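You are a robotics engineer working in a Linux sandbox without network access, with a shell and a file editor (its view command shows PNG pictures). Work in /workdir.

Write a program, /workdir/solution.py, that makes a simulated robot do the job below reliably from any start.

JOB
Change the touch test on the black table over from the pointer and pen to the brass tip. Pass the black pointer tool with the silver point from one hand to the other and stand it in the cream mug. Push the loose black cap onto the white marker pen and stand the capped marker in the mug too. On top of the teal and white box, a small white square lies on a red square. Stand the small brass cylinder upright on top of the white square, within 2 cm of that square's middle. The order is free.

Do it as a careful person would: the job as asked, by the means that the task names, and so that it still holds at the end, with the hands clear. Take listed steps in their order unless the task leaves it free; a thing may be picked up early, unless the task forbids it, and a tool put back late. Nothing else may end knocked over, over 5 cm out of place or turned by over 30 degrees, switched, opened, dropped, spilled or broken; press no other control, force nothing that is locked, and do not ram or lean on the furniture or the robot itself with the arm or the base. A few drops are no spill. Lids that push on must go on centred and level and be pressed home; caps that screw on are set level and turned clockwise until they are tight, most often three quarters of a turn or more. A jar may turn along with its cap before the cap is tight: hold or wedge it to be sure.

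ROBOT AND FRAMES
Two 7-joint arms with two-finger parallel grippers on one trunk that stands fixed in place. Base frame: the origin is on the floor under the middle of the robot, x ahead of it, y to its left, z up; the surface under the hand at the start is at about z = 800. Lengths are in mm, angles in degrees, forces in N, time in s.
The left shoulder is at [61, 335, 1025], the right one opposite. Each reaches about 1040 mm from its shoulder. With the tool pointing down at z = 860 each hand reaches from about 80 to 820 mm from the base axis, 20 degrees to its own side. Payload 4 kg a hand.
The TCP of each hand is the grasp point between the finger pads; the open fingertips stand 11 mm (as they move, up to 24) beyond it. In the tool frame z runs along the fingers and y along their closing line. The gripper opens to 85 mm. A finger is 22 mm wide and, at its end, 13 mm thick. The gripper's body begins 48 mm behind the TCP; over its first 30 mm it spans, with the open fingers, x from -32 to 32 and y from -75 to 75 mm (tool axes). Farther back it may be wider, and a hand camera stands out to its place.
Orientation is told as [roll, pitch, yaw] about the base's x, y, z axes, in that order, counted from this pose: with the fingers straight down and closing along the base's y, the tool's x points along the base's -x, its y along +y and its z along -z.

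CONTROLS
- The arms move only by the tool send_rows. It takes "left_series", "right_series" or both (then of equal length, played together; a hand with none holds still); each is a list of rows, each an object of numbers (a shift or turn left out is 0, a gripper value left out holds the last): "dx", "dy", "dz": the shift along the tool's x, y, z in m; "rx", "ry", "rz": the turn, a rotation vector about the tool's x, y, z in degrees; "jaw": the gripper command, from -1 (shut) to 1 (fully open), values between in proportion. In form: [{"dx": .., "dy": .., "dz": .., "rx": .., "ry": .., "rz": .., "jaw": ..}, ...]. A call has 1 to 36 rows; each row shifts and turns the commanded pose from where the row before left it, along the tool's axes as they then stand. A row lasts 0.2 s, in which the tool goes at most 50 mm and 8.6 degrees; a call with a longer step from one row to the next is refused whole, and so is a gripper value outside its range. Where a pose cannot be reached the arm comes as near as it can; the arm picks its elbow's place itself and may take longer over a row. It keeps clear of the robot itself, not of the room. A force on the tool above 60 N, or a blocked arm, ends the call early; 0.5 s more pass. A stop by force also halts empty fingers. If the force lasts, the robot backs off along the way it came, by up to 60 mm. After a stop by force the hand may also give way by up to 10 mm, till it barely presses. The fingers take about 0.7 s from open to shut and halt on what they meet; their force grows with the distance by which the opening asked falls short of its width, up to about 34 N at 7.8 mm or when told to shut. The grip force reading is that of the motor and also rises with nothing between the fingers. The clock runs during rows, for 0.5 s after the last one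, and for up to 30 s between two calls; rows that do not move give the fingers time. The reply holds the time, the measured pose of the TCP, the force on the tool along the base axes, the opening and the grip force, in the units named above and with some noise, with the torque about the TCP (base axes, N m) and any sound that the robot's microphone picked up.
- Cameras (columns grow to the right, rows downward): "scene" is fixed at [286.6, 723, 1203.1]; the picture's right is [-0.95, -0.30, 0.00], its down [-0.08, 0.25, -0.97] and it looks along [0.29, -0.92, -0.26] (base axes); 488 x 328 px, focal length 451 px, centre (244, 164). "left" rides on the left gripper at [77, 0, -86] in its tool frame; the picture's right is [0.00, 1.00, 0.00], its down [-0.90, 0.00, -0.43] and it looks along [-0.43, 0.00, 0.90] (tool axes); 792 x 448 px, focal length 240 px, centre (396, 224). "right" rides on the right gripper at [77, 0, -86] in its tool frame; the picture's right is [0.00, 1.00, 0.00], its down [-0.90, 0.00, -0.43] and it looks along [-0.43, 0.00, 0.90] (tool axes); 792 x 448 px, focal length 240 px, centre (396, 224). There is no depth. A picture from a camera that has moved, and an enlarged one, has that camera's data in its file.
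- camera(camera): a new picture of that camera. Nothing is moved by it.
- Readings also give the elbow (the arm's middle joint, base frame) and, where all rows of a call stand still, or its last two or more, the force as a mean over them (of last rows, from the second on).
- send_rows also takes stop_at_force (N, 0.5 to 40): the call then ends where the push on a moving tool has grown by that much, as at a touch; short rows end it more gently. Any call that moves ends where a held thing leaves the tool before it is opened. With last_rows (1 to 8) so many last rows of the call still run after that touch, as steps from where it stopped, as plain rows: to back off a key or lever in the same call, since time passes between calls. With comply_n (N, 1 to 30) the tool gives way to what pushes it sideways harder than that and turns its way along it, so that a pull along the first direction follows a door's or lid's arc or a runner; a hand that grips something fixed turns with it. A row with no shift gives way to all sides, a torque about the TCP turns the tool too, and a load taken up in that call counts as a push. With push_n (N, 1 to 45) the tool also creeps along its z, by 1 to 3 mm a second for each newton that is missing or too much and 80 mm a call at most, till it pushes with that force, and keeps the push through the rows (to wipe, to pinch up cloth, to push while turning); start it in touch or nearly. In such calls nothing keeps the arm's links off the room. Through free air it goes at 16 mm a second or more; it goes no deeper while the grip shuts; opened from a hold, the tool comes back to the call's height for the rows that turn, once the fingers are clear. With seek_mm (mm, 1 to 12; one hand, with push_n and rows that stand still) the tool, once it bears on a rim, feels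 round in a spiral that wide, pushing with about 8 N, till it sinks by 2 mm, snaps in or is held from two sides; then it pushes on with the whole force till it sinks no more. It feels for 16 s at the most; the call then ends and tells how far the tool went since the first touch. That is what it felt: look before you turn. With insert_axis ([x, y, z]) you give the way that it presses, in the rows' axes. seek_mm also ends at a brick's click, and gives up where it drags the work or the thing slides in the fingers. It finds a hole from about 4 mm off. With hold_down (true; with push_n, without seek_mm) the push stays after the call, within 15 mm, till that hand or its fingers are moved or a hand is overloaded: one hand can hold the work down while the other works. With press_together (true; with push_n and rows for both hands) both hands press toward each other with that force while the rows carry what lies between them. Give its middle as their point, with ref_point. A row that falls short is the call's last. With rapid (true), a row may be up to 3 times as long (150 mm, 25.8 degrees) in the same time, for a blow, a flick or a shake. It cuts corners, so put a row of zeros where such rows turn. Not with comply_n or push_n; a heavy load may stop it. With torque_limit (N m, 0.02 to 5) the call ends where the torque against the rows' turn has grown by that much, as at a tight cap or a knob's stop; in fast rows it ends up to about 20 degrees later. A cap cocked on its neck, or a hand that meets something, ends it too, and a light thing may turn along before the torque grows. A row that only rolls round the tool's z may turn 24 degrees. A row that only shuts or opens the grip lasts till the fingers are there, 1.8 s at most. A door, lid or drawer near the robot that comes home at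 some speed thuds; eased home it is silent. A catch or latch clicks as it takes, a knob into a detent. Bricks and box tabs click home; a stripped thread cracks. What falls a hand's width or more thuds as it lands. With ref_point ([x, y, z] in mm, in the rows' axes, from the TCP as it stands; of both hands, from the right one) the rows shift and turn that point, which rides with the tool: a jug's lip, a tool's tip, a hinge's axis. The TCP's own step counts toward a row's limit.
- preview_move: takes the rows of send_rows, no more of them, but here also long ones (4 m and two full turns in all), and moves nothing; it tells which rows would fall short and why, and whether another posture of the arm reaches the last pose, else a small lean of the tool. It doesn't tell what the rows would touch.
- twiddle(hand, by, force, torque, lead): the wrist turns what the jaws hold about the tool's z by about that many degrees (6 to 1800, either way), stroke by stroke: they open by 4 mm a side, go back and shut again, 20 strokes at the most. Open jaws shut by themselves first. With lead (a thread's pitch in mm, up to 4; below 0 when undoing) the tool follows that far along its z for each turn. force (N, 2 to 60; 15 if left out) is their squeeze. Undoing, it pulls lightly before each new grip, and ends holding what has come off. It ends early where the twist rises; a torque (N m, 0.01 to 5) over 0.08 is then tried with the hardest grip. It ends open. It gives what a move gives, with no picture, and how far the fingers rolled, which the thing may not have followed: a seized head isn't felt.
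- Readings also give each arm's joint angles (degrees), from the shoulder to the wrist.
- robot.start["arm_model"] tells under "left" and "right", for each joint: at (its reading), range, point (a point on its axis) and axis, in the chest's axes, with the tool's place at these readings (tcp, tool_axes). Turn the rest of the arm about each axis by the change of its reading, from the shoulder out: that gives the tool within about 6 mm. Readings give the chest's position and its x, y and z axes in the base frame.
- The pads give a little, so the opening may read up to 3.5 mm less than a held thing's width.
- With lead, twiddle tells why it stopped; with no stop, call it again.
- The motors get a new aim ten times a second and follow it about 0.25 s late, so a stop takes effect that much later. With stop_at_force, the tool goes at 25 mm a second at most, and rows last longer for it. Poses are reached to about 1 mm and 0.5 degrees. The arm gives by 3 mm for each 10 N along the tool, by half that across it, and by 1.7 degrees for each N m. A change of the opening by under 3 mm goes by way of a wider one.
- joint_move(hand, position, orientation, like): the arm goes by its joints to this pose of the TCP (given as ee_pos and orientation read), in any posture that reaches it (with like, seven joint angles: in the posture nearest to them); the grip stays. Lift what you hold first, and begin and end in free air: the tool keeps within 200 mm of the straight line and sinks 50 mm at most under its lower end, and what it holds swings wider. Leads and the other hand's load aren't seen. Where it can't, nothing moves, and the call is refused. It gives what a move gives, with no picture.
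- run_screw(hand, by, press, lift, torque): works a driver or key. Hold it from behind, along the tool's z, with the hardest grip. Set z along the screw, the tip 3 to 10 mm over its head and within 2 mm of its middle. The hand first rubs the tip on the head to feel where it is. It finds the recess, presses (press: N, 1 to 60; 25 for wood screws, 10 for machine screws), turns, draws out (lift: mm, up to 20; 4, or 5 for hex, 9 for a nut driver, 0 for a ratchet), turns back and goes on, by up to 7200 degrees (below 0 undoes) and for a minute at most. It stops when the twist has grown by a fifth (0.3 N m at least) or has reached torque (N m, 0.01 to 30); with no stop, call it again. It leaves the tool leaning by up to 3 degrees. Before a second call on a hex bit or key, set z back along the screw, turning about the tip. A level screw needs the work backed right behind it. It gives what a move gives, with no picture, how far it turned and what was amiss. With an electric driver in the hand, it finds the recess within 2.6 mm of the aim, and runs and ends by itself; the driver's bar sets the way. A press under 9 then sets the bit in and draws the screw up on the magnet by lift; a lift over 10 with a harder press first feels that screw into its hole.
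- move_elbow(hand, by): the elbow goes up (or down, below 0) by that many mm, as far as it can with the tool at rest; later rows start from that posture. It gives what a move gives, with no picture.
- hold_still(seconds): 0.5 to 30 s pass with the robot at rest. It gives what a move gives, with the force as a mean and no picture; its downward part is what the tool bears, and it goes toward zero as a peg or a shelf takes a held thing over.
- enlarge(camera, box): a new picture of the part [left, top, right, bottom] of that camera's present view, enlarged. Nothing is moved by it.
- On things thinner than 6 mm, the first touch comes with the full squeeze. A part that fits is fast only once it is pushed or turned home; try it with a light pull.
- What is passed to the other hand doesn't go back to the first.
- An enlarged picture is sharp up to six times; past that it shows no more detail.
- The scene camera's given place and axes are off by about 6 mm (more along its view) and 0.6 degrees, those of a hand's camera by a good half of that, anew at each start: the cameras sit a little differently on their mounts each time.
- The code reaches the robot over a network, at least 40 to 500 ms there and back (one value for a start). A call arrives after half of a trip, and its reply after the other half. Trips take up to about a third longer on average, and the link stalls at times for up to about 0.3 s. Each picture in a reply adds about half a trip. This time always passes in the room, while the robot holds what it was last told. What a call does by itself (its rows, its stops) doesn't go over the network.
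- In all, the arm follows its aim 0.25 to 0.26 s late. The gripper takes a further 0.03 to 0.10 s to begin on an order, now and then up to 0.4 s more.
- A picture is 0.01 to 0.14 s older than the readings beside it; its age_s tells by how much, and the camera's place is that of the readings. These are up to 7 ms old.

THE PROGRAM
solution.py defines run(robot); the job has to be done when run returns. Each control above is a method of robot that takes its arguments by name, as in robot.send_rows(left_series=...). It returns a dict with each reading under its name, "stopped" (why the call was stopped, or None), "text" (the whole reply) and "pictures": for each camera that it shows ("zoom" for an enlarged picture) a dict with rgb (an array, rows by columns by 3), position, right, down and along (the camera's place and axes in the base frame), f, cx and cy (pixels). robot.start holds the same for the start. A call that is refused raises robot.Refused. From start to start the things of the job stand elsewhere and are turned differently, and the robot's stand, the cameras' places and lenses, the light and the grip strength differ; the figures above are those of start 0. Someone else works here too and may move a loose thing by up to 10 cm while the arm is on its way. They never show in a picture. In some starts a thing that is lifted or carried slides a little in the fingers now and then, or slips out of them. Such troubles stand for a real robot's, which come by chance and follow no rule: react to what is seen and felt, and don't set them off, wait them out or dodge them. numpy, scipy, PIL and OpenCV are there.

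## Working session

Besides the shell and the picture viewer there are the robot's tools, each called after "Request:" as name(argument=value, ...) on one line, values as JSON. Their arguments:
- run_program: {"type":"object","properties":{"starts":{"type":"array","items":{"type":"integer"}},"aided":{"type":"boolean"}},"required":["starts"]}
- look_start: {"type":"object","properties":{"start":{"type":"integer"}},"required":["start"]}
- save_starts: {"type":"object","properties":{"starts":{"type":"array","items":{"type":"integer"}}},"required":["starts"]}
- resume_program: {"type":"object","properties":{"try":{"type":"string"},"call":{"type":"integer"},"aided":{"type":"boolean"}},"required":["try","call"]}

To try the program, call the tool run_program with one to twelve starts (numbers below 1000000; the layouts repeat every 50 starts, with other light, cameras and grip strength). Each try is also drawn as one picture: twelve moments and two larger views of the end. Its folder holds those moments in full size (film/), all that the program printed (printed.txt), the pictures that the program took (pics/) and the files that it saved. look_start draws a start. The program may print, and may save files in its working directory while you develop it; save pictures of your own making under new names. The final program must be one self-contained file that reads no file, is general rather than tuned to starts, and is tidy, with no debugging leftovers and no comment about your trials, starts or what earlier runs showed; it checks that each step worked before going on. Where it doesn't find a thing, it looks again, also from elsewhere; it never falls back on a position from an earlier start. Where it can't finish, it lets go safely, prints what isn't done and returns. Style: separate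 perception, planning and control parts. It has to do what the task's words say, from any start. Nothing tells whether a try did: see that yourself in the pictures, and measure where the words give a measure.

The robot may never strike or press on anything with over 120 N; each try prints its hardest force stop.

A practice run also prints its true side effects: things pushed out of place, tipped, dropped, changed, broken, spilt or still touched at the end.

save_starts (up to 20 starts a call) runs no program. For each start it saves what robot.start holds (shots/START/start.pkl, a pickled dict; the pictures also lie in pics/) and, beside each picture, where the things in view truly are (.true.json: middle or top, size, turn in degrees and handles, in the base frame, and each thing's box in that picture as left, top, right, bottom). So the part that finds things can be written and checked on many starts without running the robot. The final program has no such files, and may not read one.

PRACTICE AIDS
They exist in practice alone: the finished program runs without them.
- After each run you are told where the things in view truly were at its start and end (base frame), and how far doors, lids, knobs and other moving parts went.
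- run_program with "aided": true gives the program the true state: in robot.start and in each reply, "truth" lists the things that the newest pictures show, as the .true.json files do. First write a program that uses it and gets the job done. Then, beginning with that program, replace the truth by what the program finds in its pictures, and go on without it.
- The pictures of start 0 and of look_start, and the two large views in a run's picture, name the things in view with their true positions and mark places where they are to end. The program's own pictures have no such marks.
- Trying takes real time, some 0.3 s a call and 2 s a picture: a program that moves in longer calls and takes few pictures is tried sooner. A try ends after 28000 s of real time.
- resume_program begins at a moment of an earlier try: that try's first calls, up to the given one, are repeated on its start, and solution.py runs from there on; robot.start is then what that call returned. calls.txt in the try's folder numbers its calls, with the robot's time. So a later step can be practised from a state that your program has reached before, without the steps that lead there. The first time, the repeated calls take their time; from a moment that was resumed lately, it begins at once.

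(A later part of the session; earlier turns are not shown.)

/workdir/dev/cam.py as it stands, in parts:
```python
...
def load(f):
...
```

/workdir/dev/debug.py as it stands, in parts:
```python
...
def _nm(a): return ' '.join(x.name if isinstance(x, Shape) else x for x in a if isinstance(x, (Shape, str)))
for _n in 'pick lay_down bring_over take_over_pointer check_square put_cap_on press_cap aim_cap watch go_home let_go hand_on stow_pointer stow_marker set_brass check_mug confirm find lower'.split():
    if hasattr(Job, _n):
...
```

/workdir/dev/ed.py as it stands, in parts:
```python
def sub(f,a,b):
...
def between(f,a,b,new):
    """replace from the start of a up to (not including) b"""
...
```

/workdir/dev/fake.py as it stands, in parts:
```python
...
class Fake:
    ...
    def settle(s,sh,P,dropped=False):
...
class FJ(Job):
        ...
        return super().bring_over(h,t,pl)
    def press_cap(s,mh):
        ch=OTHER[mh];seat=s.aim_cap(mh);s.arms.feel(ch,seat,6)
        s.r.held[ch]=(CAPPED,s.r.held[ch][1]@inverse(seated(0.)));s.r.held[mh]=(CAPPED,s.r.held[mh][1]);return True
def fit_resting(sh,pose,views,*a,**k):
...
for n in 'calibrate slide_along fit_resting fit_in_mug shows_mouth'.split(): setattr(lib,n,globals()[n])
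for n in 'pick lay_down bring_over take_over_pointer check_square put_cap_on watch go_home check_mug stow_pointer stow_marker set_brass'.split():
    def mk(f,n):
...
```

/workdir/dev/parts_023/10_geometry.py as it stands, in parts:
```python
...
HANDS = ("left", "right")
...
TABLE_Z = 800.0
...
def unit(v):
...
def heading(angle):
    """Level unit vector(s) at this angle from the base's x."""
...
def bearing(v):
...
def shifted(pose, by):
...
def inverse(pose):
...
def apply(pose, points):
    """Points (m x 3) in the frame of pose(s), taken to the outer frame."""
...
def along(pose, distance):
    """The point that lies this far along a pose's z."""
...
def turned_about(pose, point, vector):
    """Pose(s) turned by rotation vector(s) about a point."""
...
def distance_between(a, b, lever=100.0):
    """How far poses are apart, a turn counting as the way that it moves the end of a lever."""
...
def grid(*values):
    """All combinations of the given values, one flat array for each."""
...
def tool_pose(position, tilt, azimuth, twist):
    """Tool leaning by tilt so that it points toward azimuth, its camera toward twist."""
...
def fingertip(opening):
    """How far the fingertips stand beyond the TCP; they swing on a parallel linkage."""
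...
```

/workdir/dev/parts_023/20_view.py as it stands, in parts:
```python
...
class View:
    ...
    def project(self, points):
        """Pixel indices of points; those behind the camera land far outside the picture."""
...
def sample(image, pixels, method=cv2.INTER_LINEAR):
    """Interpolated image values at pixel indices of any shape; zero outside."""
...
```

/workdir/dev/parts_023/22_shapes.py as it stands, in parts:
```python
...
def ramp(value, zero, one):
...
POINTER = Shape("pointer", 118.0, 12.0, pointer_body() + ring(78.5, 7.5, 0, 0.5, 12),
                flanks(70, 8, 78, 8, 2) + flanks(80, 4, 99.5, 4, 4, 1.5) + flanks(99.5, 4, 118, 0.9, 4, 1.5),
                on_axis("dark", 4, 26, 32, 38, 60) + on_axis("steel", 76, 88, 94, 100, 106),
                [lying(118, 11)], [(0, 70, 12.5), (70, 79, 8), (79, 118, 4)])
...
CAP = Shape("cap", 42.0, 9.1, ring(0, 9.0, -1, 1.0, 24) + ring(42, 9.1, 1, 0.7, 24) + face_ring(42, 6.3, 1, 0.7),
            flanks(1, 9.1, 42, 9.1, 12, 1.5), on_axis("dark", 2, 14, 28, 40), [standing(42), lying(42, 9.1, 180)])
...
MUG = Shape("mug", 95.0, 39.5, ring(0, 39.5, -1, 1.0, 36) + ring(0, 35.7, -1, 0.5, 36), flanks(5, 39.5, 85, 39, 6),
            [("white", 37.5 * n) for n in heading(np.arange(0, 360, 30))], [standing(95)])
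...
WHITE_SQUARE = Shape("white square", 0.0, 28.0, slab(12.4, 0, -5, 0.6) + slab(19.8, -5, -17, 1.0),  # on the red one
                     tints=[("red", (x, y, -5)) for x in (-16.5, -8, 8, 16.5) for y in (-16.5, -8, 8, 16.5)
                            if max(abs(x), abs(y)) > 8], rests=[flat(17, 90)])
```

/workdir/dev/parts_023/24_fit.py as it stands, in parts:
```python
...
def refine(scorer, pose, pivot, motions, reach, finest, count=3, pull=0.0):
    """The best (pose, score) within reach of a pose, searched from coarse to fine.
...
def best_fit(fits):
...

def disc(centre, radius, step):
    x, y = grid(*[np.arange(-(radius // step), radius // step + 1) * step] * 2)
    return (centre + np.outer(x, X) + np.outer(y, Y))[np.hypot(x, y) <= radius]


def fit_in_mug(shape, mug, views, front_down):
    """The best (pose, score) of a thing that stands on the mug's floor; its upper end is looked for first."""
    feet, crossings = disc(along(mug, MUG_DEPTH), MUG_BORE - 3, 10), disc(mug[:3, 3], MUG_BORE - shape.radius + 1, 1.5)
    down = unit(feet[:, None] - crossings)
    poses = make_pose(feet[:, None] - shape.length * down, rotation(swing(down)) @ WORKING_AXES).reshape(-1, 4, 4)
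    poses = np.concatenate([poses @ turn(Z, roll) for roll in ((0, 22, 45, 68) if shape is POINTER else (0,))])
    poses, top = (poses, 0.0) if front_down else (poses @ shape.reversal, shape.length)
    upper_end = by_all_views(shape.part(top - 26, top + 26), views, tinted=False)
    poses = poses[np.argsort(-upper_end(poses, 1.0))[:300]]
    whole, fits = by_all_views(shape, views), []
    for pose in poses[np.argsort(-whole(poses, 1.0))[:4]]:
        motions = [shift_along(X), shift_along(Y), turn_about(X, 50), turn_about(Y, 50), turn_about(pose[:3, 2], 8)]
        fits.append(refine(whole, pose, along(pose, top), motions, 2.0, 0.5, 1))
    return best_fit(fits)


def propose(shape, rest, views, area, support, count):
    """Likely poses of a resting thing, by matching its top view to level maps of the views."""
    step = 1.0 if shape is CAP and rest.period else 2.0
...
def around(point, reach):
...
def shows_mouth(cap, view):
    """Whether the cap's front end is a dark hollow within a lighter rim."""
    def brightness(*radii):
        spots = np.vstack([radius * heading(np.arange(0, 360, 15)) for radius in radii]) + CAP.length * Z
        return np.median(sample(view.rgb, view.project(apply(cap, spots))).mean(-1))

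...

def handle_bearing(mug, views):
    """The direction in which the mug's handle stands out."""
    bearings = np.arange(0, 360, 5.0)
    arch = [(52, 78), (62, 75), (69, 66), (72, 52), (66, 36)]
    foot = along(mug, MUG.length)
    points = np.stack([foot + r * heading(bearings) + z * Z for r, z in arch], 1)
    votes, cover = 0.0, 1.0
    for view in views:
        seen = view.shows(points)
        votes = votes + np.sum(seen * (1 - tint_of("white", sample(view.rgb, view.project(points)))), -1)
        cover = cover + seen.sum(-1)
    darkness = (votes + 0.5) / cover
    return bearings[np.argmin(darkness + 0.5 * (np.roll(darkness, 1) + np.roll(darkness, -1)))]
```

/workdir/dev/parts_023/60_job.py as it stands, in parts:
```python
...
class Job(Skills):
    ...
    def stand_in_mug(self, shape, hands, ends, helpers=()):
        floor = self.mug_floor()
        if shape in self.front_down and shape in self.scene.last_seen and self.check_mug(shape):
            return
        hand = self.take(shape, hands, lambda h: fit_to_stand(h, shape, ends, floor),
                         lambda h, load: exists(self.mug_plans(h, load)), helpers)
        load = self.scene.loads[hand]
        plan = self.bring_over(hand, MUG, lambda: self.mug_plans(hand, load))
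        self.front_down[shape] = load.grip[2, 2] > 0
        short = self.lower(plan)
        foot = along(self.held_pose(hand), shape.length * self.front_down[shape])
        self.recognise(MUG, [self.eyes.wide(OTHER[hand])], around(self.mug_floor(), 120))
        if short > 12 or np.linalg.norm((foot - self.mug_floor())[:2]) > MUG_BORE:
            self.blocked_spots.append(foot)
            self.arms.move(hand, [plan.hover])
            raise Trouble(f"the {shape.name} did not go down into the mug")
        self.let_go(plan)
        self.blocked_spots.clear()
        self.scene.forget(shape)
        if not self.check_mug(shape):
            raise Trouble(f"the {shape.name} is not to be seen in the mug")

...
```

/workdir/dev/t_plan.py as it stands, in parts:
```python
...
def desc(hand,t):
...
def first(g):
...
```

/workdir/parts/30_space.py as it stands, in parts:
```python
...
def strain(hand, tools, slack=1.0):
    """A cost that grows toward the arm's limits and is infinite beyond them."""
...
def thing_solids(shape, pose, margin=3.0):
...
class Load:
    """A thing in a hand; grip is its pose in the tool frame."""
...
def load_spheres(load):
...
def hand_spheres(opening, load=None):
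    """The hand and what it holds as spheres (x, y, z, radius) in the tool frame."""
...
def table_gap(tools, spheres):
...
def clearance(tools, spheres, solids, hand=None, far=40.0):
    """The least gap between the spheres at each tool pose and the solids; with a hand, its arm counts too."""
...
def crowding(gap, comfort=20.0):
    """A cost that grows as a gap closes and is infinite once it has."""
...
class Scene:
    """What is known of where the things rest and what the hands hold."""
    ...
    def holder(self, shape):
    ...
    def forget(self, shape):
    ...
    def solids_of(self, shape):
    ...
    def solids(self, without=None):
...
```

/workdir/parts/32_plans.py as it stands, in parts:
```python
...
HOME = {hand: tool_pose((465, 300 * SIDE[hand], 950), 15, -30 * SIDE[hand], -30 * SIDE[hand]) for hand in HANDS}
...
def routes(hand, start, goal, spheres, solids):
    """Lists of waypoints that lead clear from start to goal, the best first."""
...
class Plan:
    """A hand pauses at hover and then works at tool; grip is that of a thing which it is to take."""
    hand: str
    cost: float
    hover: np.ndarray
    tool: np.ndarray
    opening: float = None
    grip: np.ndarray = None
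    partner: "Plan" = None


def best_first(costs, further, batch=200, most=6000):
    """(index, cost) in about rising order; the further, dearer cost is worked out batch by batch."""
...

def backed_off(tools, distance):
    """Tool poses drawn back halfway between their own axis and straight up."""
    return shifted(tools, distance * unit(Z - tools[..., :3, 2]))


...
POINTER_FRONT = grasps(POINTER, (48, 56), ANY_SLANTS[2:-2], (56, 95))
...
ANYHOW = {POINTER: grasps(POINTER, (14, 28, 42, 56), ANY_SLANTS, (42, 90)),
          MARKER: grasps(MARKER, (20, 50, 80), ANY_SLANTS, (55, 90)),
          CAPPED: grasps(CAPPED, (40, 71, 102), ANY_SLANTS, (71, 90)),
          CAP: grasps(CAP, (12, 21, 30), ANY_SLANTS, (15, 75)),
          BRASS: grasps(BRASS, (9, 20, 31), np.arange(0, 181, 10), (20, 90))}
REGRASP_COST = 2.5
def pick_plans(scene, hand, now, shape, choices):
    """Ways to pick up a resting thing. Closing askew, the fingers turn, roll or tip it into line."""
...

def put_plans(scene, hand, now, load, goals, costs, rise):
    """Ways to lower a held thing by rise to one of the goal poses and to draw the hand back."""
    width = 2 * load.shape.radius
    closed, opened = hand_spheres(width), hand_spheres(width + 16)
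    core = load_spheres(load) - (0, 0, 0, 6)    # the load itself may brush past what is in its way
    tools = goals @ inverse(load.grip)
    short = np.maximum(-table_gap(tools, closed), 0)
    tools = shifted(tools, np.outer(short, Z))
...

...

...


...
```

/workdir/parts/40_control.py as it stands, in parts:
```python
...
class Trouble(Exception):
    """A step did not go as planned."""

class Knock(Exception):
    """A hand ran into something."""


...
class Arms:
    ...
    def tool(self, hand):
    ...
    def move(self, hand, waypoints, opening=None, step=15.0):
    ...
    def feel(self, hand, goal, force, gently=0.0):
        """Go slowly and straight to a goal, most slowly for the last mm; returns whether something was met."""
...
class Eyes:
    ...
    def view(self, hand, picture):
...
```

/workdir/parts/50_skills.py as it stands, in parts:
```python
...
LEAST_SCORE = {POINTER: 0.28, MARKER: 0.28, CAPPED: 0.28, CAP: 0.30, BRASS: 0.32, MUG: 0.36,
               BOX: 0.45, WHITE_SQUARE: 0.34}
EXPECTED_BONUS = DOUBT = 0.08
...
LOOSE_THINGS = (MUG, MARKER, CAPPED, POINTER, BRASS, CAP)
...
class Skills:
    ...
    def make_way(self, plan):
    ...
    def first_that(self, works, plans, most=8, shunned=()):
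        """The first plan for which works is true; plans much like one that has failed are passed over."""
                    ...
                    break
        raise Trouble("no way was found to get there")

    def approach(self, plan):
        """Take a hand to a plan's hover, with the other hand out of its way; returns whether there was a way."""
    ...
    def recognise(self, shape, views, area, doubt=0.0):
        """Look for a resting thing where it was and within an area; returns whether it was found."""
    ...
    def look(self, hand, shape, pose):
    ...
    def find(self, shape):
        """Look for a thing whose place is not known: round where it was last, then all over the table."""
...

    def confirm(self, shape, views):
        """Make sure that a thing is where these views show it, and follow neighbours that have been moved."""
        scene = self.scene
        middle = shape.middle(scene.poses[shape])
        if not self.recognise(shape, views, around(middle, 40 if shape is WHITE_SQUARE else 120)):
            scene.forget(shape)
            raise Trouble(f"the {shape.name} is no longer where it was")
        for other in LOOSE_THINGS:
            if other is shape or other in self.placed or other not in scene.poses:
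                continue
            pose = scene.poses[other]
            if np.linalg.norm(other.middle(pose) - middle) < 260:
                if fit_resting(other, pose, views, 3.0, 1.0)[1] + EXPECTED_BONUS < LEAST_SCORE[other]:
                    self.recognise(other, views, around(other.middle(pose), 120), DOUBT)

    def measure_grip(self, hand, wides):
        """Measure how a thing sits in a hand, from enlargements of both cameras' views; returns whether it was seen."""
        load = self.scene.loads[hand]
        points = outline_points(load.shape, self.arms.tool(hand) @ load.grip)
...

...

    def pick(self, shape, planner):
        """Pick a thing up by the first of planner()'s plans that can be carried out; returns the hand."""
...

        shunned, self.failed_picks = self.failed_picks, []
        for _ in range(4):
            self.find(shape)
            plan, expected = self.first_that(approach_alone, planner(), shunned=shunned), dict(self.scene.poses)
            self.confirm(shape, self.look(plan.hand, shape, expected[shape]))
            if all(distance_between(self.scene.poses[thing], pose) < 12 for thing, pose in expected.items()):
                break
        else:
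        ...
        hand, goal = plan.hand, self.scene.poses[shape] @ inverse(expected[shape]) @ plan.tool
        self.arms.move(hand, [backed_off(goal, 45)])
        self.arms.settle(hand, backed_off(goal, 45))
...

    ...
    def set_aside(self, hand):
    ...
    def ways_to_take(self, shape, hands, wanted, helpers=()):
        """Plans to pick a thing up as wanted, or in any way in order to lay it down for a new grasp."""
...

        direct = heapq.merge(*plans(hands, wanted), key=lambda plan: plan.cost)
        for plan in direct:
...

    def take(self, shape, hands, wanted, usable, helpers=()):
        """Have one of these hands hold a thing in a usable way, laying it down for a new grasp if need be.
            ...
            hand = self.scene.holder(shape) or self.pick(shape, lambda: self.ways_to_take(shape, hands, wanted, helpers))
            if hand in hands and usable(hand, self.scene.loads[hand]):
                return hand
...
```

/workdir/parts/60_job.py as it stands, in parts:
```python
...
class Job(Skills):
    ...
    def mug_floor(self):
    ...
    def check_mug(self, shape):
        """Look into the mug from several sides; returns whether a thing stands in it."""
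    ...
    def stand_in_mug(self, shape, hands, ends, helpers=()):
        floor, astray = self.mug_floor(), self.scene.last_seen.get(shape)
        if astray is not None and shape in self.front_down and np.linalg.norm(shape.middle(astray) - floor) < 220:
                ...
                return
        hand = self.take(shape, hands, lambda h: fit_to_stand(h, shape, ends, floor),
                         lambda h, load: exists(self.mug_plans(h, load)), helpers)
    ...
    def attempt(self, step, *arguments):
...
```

```bash
cd /workdir/dev; cat > e1.py <<'E'
from ed import *
sub('24_fit.py','''        fits.append(refine(whole, pose, along(pose, top), motions, 2.0, 0.5, 1))
    return best_fit(fits)
''','''        fits.append(refine(whole, pose, along(pose, top), motions, 2.0, 0.5, 1))
    pose, score = best_fit(fits)
    black = np.array([spot for spot in apply(pose, shape.tints["dark"]) if spot[2] > mug[2, 3] - 15] or [along(pose, top)])
    shade = min(brightness(view, black) / brightness(view, apply(mug, MUG.tints["white"])) for view in views)
    return pose, score * ramp(shade, 0.55, 0.35)
''')
sub('24_fit.py','''def disc(centre, radius, step):''','''def brightness(view, points):
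    return np.median(sample(view.rgb, view.project(points)).mean(-1)) + 1e-3


def disc(centre, radius, step):''')
sub('24_fit.py','''    """The best (pose, score) of a thing that stands on the mug's floor; its upper end is looked for first."""''',
'''    """The best (pose, score) of a thing that stands on the mug's floor.

    Its upper end is looked for first. Unless its black parts are much darker than the rim, it is only a shadow.
    """''')
between('24_fit.py','''    def brightness(*radii):''','''def handle_bearing''','''    def circles(*radii):
        return apply(cap, np.vstack([radius * heading(np.arange(0, 360, 15)) for radius in radii]) + CAP.length * Z)

    return brightness(view, circles(1.5, 3.0, 4.5)) < 0.7 * brightness(view, circles(7.3, 7.9))


''')
between('50_skills.py','    def confirm(self','    def measure_grip','''    def confirm(self, shape, views):
        """Make sure that a thing is about where it was, and note its exact place."""
        reach = 40 if shape is WHITE_SQUARE else 120
        if not self.recognise(shape, views, around(shape.middle(self.scene.poses[shape]), reach)):
            self.scene.forget(shape)
            raise Trouble(f"the {shape.name} is no longer where it was")

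    def follow_neighbours(self, shape, views):
        """Look for things near a thing that these views do not show in their known places."""
        poses = self.scene.poses
        for other in LOOSE_THINGS:
            if other is not shape and other in poses and other not in self.placed:
                middle = other.middle(poses[other])
                near = np.linalg.norm(middle - shape.middle(poses[shape])) < 170 + other.radius + other.length / 2
                if near and fit_resting(other, poses[other], views, 3.0, 1.0)[1] + EXPECTED_BONUS < LEAST_SCORE[other]:
                    self.recognise(other, views, around(middle, 120), DOUBT)

''')
sub('50_skills.py','''            self.confirm(shape, self.look(plan.hand, shape, expected[shape]))
''','''            views = self.look(plan.hand, shape, expected[shape])
            self.confirm(shape, views)
            self.follow_neighbours(shape, views)
''')
between('60_job.py','        floor, astray = self','        hand = self.take(shape, hands','''        floor = self.mug_floor()
        if shape in self.front_down and shape in self.scene.last_seen:
            self.attempt(self.find, shape)
            if shape not in self.scene.poses and self.check_mug(shape):
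                return
''')
E
python3 e1.py; cat > t_dbg.py <<'E'
from fake import *
for seed in map(int,sys.argv[1:]):
    R=Fake(seed,0,0);s=R.w
    print(seed,{k.name:(k.middle(p)[:2].round().tolist(),round(float(bearing(p[:3,2])))) for k,p in s.poses.items()})
    for h in HANDS:
        for name,ch in (('front',POINTER_FRONT),('any',ANYHOW[POINTER])):
            P=list(itertools.islice(pick_plans(s,h,HOME[h],POINTER,ch),2))
            for p in P: print(h,name,round(p.cost,1),p.tool[:3,3].round(),desc(h,p.tool),len(routes(h,HOME[h],p.hover,hand_spheres(p.opening),s.solids())))
E
python3 t_dbg.py 63 76; python3 - <<'E'
import json,glob
R=[]
for d in glob.glob('/workdir/shots/*'):
    T={}
    for f in glob.glob(d+'/pics/*.true.json'):
        j=json.load(open(f))
        for t in (j if isinstance(j,list) else j.get('things',[])): T[t['name']]=t
    if 'black pointer tool' in T and 'black marker cap' in T:
        p=T['black pointer tool'];c=T['black marker cap'];k='centre' if 'centre' in p else 'middle'
        R.append((p[k][0],p[k][1],p[k][0]-c[k][0]-204,p[k][1]-c[k][1]-397))
print(sorted(R)[-12:])
E
```

```text
63 {'box': ([653.0, 267.0], 0), 'white square': ([640.0, 240.0], 0), 'marker': ([572.0, -86.0], 88), 'cap': ([449.0, -130.0], 0), 'mug': ([761.0, -249.0], 0), 'pointer': ([908.0, -75.0], 65), 'brass cylinder': ([535.0, -24.0], 0)}
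76 {'box': ([703.0, 317.0], 0), 'white square': ([690.0, 290.0], 0), 'marker': ([622.0, -36.0], 88), 'cap': ([499.0, -80.0], 0), 'mug': ([810.0, -65.0], 0), 'pointer': ([950.0, 70.0], -108), 'brass cylinder': ([611.0, 69.0], 0)}
[(840.0, 108.0, 187.0, -209.0), (850.0, -12.0, 197.0, -229.0), (851.0, -56.0, 198.0, -273.0), (865.0, 68.0, 212.0, -249.0), (868.0, -35.0, 215.0, -302.0), (902.0, -41.0, 249.0, -258.0), (902.0, -16.0, 199.0, -283.0), (907.0, -27.0, 254.0, -244.0), (909.0, -28.0, 256.0, -245.0), (912.0, -45.0, 259.0, -262.0), (919.0, 24.0, 216.0, -243.0), (943.0, 80.0, 240.0, -187.0)]
```

```bash
cd /workdir/dev; cat > t_dbg.py <<'E'
from fake import *
for seed in map(int,sys.argv[1:]):
    R=Fake(seed,0,0);s=R.w;pose=s.poses[POINTER]
    for h in HANDS:
        e=Scene();e.poses={POINTER:pose}
        P=list(itertools.islice(pick_plans(e,h,HOME[h],POINTER,ANYHOW[POINTER]),400))
        print(seed,h,len(P),'handle',round(s.handle))
        S=[(k.name[:3],i,x) for k in s.poses if k is not POINTER for i,x in enumerate(s.solids_of(k))]
        rows=[]
        for p in P:
            way=np.stack([backed_off(p.tool,d) for d in(0,20,45,70)])
            g=[(round(clearance(way,hand_spheres(p.opening),[x],h).min()),n,i) for n,i,x in S]
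            rows.append((min(g),round(p.cost,1),desc(h,p.tool)))
        for r in sorted(rows,reverse=True)[:3]: print('   ',r)
E
python3 t_dbg.py 63 76; cat t_cover2.py | tail -22
```

```text
63 left 0 handle 72
63 right 400 handle 72
    ((-12, 'box', 9), np.float64(5.6), '[r tilt 41 az 8 tw 20 s 0.4]')
    ((-12, 'box', 9), np.float64(5.4), '[r tilt 41 az 8 tw 20 s 0.4]')
    ((-12, 'box', 9), np.float64(5.2), '[r tilt 41 az 20 tw 32 s 0.3]')
76 left 0 handle 28
76 right 12 handle 28
    ((-6, 'mug', 1), np.float64(7.7), '[r tilt 60 az 24 tw 24 s 0.9]')
    ((-6, 'mug', 1), np.float64(7.1), '[r tilt 60 az 24 tw 24 s 0.9]')
    ((-14, 'mug', 0), np.float64(7.2), '[r tilt 60 az 24 tw 24 s 0.7]')
            pose=make_pose(b+rng.uniform(lo_,hi_))@turn(Z,rng.uniform(0,360))@sh.rests[0].pose
        g=gap_to(s,sh,pose)
        if g<lo: continue
        layout.n+=1
        if g>hi: continue
        s.poses[sh]=pose
        if filled:
            m=along(s.poses[MUG],MUG_DEPTH);a=rng.uniform(0,360)
            inmug(s,POINTER,m-30*heading(a),m+30*heading(a)+100*Z,True)
            if sh is BRASS: inmug(s,CAPPED,m+20*heading(a+90),m+35*heading(a+90)+140*Z,False)
        return s,g
if __name__=='__main__':
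  for sh,filled,n in ((BRASS,False,50),(BRASS,True,50),(POINTER,False,50),(MARKER,True,20)):
    if sh.name[:3] not in sys.argv[1]: continue
    rng=np.random.default_rng(1);layout.n=0;res=[];t0=time.time()
    for k in range(n):
        s,g=layout(rng,sh,filled=filled)
        c=[(lambda p:p.cost if p else np.inf)(first(pick_plans(s,h,HOME[h],sh,ANYHOW[sh]))[0]) for h in HANDS]
        res.append(min(c))
        if not np.isfinite(min(c)):
            p=sh.middle(s.poses[sh]);print('   none',k,p[:2].round(),'yaw',round(bearing(s.poses[sh][:3,2])),'gap',round(g),'mug',(s.poses[MUG][:3,3]-p)[:2].round(),'h',round(s.handle),'box',(s.poses[BOX][:3,3]-p)[:2].round())
    res=np.array(res);print(sh.name,filled,'none',np.isinf(res).sum(),'>4',(res>4).sum(),'of',layout.n,round(time.time()-t0),flush=True)
```

```bash
cd /workdir/dev; cat > e1.py <<'E'
from ed import *
sub('32_plans.py','''    """A hand pauses at hover and then works at tool; grip is that of a thing which it is to take."""''',
'''    """A hand pauses at hover and then works at tool: it takes a thing with grip, or pushes it by stroke."""''')
sub('32_plans.py','''    partner: "Plan" = None
''','''    stroke: np.ndarray = None
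    partner: "Plan" = None
''')
sub('32_plans.py','''def put_plans(''','''SHOVE = 55.0


def shoves(shape, pose):
    """Pushes along the table: where each meets a thing, its direction and about where it leaves the thing."""
    lies = abs(pose[2, 2]) < 0.5
    ahead, half = (heading(bearing(pose[:3, 2])), shape.length / 2) if lies else (X, shape.radius)
    middle = shape.middle(pose)
    for lengthwise in (ahead, -ahead):
        across = np.cross(Z, lengthwise)
        yield middle - half * lengthwise, lengthwise, shifted(pose, SHOVE * lengthwise)
        yield middle - shape.radius * across, across, shifted(pose, SHOVE * across)
        for end in (-1, 1) if half > 40 else ():
            turned = turned_about(pose, middle - 0.5 * end * half * lengthwise, 36.0 * end * Z)
            yield middle + 0.7 * end * half * lengthwise - shape.radius * across, across, turned


def awkwardness(scene, hand, shape, pose):
    """The cost of picking a thing up from a pose; if it cannot be done, more the farther out and tighter it lies."""
    scene = copy.copy(scene)
    scene.poses = {**scene.poses, shape: pose}
    gap = clearance(pose[None], load_spheres(Load(shape, np.eye(4))), scene.solids(without=shape))[0]
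    hopeless = 12 + np.linalg.norm(shape.middle(pose) - HOME[hand][:3, 3]) / 50 - gap / 10
    plans = pick_plans(scene, hand, HOME[hand], shape, ANYHOW[shape])
    return next((plan.cost for plan in plans), hopeless) if gap > -6 else np.inf


def shove_plans(scene, hand, shape):
    """Ways to push a thing with shut fingers from where it cannot be grasped to a better place."""
    tilt, azimuth, twist, standoff = grid(np.arange(5, 66, 12), np.arange(-180, 180, 20), np.arange(-135, 136, 22.5), (22, 42))
    spheres, pose = hand_spheres(0), scene.poses[shape]
    tools = tool_pose(np.zeros(3), tilt, azimuth, twist)
    tools = shifted(tools, -along(tools, fingertip(0)))
    rise = 3 - table_gap(shifted(tools, TABLE_Z * Z), spheres)
    solids, itself = scene.solids(without=shape), thing_solids(shape, pose)

    def plans(point, direction, outcome):
        starts = shifted(tools, point * (1, 1, 0) + np.outer(TABLE_Z + rise, Z) - np.outer(standoff, direction))
        strokes, hovers = np.outer(standoff - 12 + SHOVE, direction), shifted(starts, 70 * Z)
        costs = np.max([strain(hand, poses) for poses in (hovers, starts, shifted(starts, strokes))], 0)
        costs += np.where(rise < 16, rise / 10 + standoff / 40, np.inf)

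        def further(indices):
            down = np.stack([shifted(starts[indices], z * Z) for z in (0, 20, 45, 70)])
            onward = np.stack([shifted(starts[indices], share * strokes[indices]) for share in (0.33, 0.67, 1.0)])
            return (crowding(clearance(np.concatenate([down, onward]), spheres, solids, hand).min(0))
                    + crowding(clearance(down, spheres, itself).min(0), 2.0))

        for k, cost in best_first(costs + awkwardness(scene, hand, shape, outcome), further):
            yield Plan(hand, cost, hovers[k], starts[k], 2.0, stroke=strokes[k])

    return cheapest_first(plans(*shove) for shove in shoves(shape, pose))


def put_plans(''')
sub('32_plans.py','''def backed_off(''','''def cheapest_first(series):
    """Several series of plans, merged into one."""
    return heapq.merge(*series, key=lambda plan: plan.cost)


def backed_off(''')
sub('40_control.py','''class Knock(''','''class NoWay(Trouble):
    """None of the plans for a step can be carried out."""


class Knock(''')
sub('50_skills.py','raise Trouble("no way was found to get there")','raise NoWay("no way was found to get there")')
between('50_skills.py','    def pick(self','        self.arms.move(hand, [backed_off(goal, 45)])','''    def hover_over(self, shape, planner, shunned=()):
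        """Take an empty hand to a plan's hover and look; returns the plan and its tool pose as the look corrects it."""
        def approach_alone(plan):
            self.set_aside(plan.hand)
            self.make_way(plan)
            return self.approach(plan)

        for _ in range(4):
            self.find(shape)
            plan, expected = self.first_that(approach_alone, planner(), shunned=shunned), dict(self.scene.poses)
            views = self.look(plan.hand, shape, expected[shape])
            self.confirm(shape, views)
            self.follow_neighbours(shape, views)
            if all(distance_between(self.scene.poses[thing], pose) < 12 for thing, pose in expected.items()):
                return plan, self.scene.poses[shape] @ inverse(expected[shape]) @ plan.tool
        raise Trouble(f"things round the {shape.name} do not stay in one place")

    def shove(self, shape, hands):
        """Push a thing that cannot be grasped where it is a little way along the table."""
        plan, start = self.hover_over(shape, lambda: cheapest_first(shove_plans(self.scene, hand, shape) for hand in hands))
        hand = plan.hand
        self.arms.settle(hand, shifted(start, 40 * Z))
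        if not self.arms.feel(hand, start, 4.0):
            self.first_hand.setdefault(shape, hand)
            self.arms.feel(hand, shifted(start, plan.stroke), 6.0)
        eased = shifted(self.arms.tool(hand), -0.1 * plan.stroke)
        self.scene.forget(shape)
        self.arms.move(hand, [eased, shifted(eased, 70 * Z)])

    def pick(self, shape, planner):
        """Pick a thing up by the first of planner()'s plans that can be carried out; returns the hand."""
        shunned, self.failed_picks = self.failed_picks, []
        plan, goal = self.hover_over(shape, planner, shunned)
        hand = plan.hand
''')
between('50_skills.py','        direct = heapq.merge','    def take(self','''        direct = cheapest_first(plans(hands, wanted))
        dear = []
        for plan in direct:
            if plan.cost > REGRASP_COST + 0.5:
                dear = [plan]
                break
            yield plan
        yield from cheapest_first([dear, direct, *plans([*hands, *helpers], lambda _: ANYHOW[shape], REGRASP_COST)])

''')
between('50_skills.py','''        for _ in range(4):
            hand = self.scene.holder(shape) or''','            if hand in hands and usable','''        for _ in range(5):
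            try:
                hand = self.scene.holder(shape) or self.pick(shape, lambda: self.ways_to_take(shape, hands, wanted, helpers))
            except NoWay:
                self.shove(shape, [*hands, *helpers])
                continue
''')
E
python3 e1.py; sed -i "s/for _n in 'pick lay_down/for _n in 'shove pick lay_down/" debug.py; sed -i "s/for n in 'pick lay_down/for n in 'shove pick lay_down/" fake.py
python3 - <<'E'
s=open('fake.py').read()
s=s.replace("    def press_cap(s,mh):","""    def hover_over(s,sh,pl,shunned=()):
        plan,T=super().hover_over(sh,pl,shunned)
        if plan.stroke is not None:
            tip=along(T,24);P=s.r.w.poses[sh]
            c=[o for o in shoves(sh,P) if o[1]@unit(plan.stroke)>.9];o=min(c,key=lambda o:np.linalg.norm(np.cross(o[0]-tip,o[1])[2]))
            s.r.w.poses[sh]=o[2];s.r.fresh,s.r.fresh_n=sh,s.r.n+3;s.r.events.append(f'shove {plan.cost:.1f} {sh.middle(o[2])[:2].round()}')
        return plan,T
    def press_cap(s,mh):""")
open('fake.py','w').write(s)
E
tail -n +28 o1.txt | cut -c1-250; pkill -f fake.py; cd ..; dev/build.sh; cd dev;  (timeout 500 python3 fake.py .12 .2 63 > o2.txt 2>&1 &) ; timeout 500 python3 fake.py .12 .2 76 61 | cut -c1-300; cat o2.txt
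```

```text
77 ok 83 20s gap 0 right35 ['drop pointe [642.   9.] table gap 36', 'drop pointe [657.  27.] table gap 15'] 
78 ok 69 23s gap -2 right21  
79 ok 84 21s gap -3 left29 ['drop pointe [667. -42.] table gap 28', 'drop marker [ 643. -123.] table gap 42'] 
80 ok 95 28s gap 2 right7 ['drop pointe [ 532. -154.] table gap 3'] 
81 ok 70 20s gap 3 right22 ['move mug [ 696. -303.]'] 
82 ok 103 50s gap 0 left22 ['move brass  [492.  73.]', 'drop cap [448. 119.] table gap 35', 'drop marker [ 403. -114.] table gap 133'] 
83 ok 79 29s gap -2 left22 ['move mug [ 733. -173.]', 'drop marker [ 550. -123.] table gap 27'] 
2441 solution.py
76 FAIL Not done: the pointer is not passed over and standing in the mug 124 114s gap 2 left40 ['move cap [532. -55.]', 'drop cap [443. 101.] table gap 125', 'drop marker [375. -57.] table gap 132'] ['shove: the pointer is no longer where it was']
61 FAIL Not done: the pointer is not passed over and standing in the mug 91 164s gap -4 left57 ['move mug [702. -95.]', 'drop pointe [ 761. -153.] table gap 21', 'drop brass  [659. -14.] table gap 27'] ['shove: no way was found to get there']
63 FAIL Not done: the pointer is not passed over and standing in the mug 93 107s gap 6 left51 ['move cap [ 514. -137.]'] ['shove: the pointer is no longer where it was']
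```

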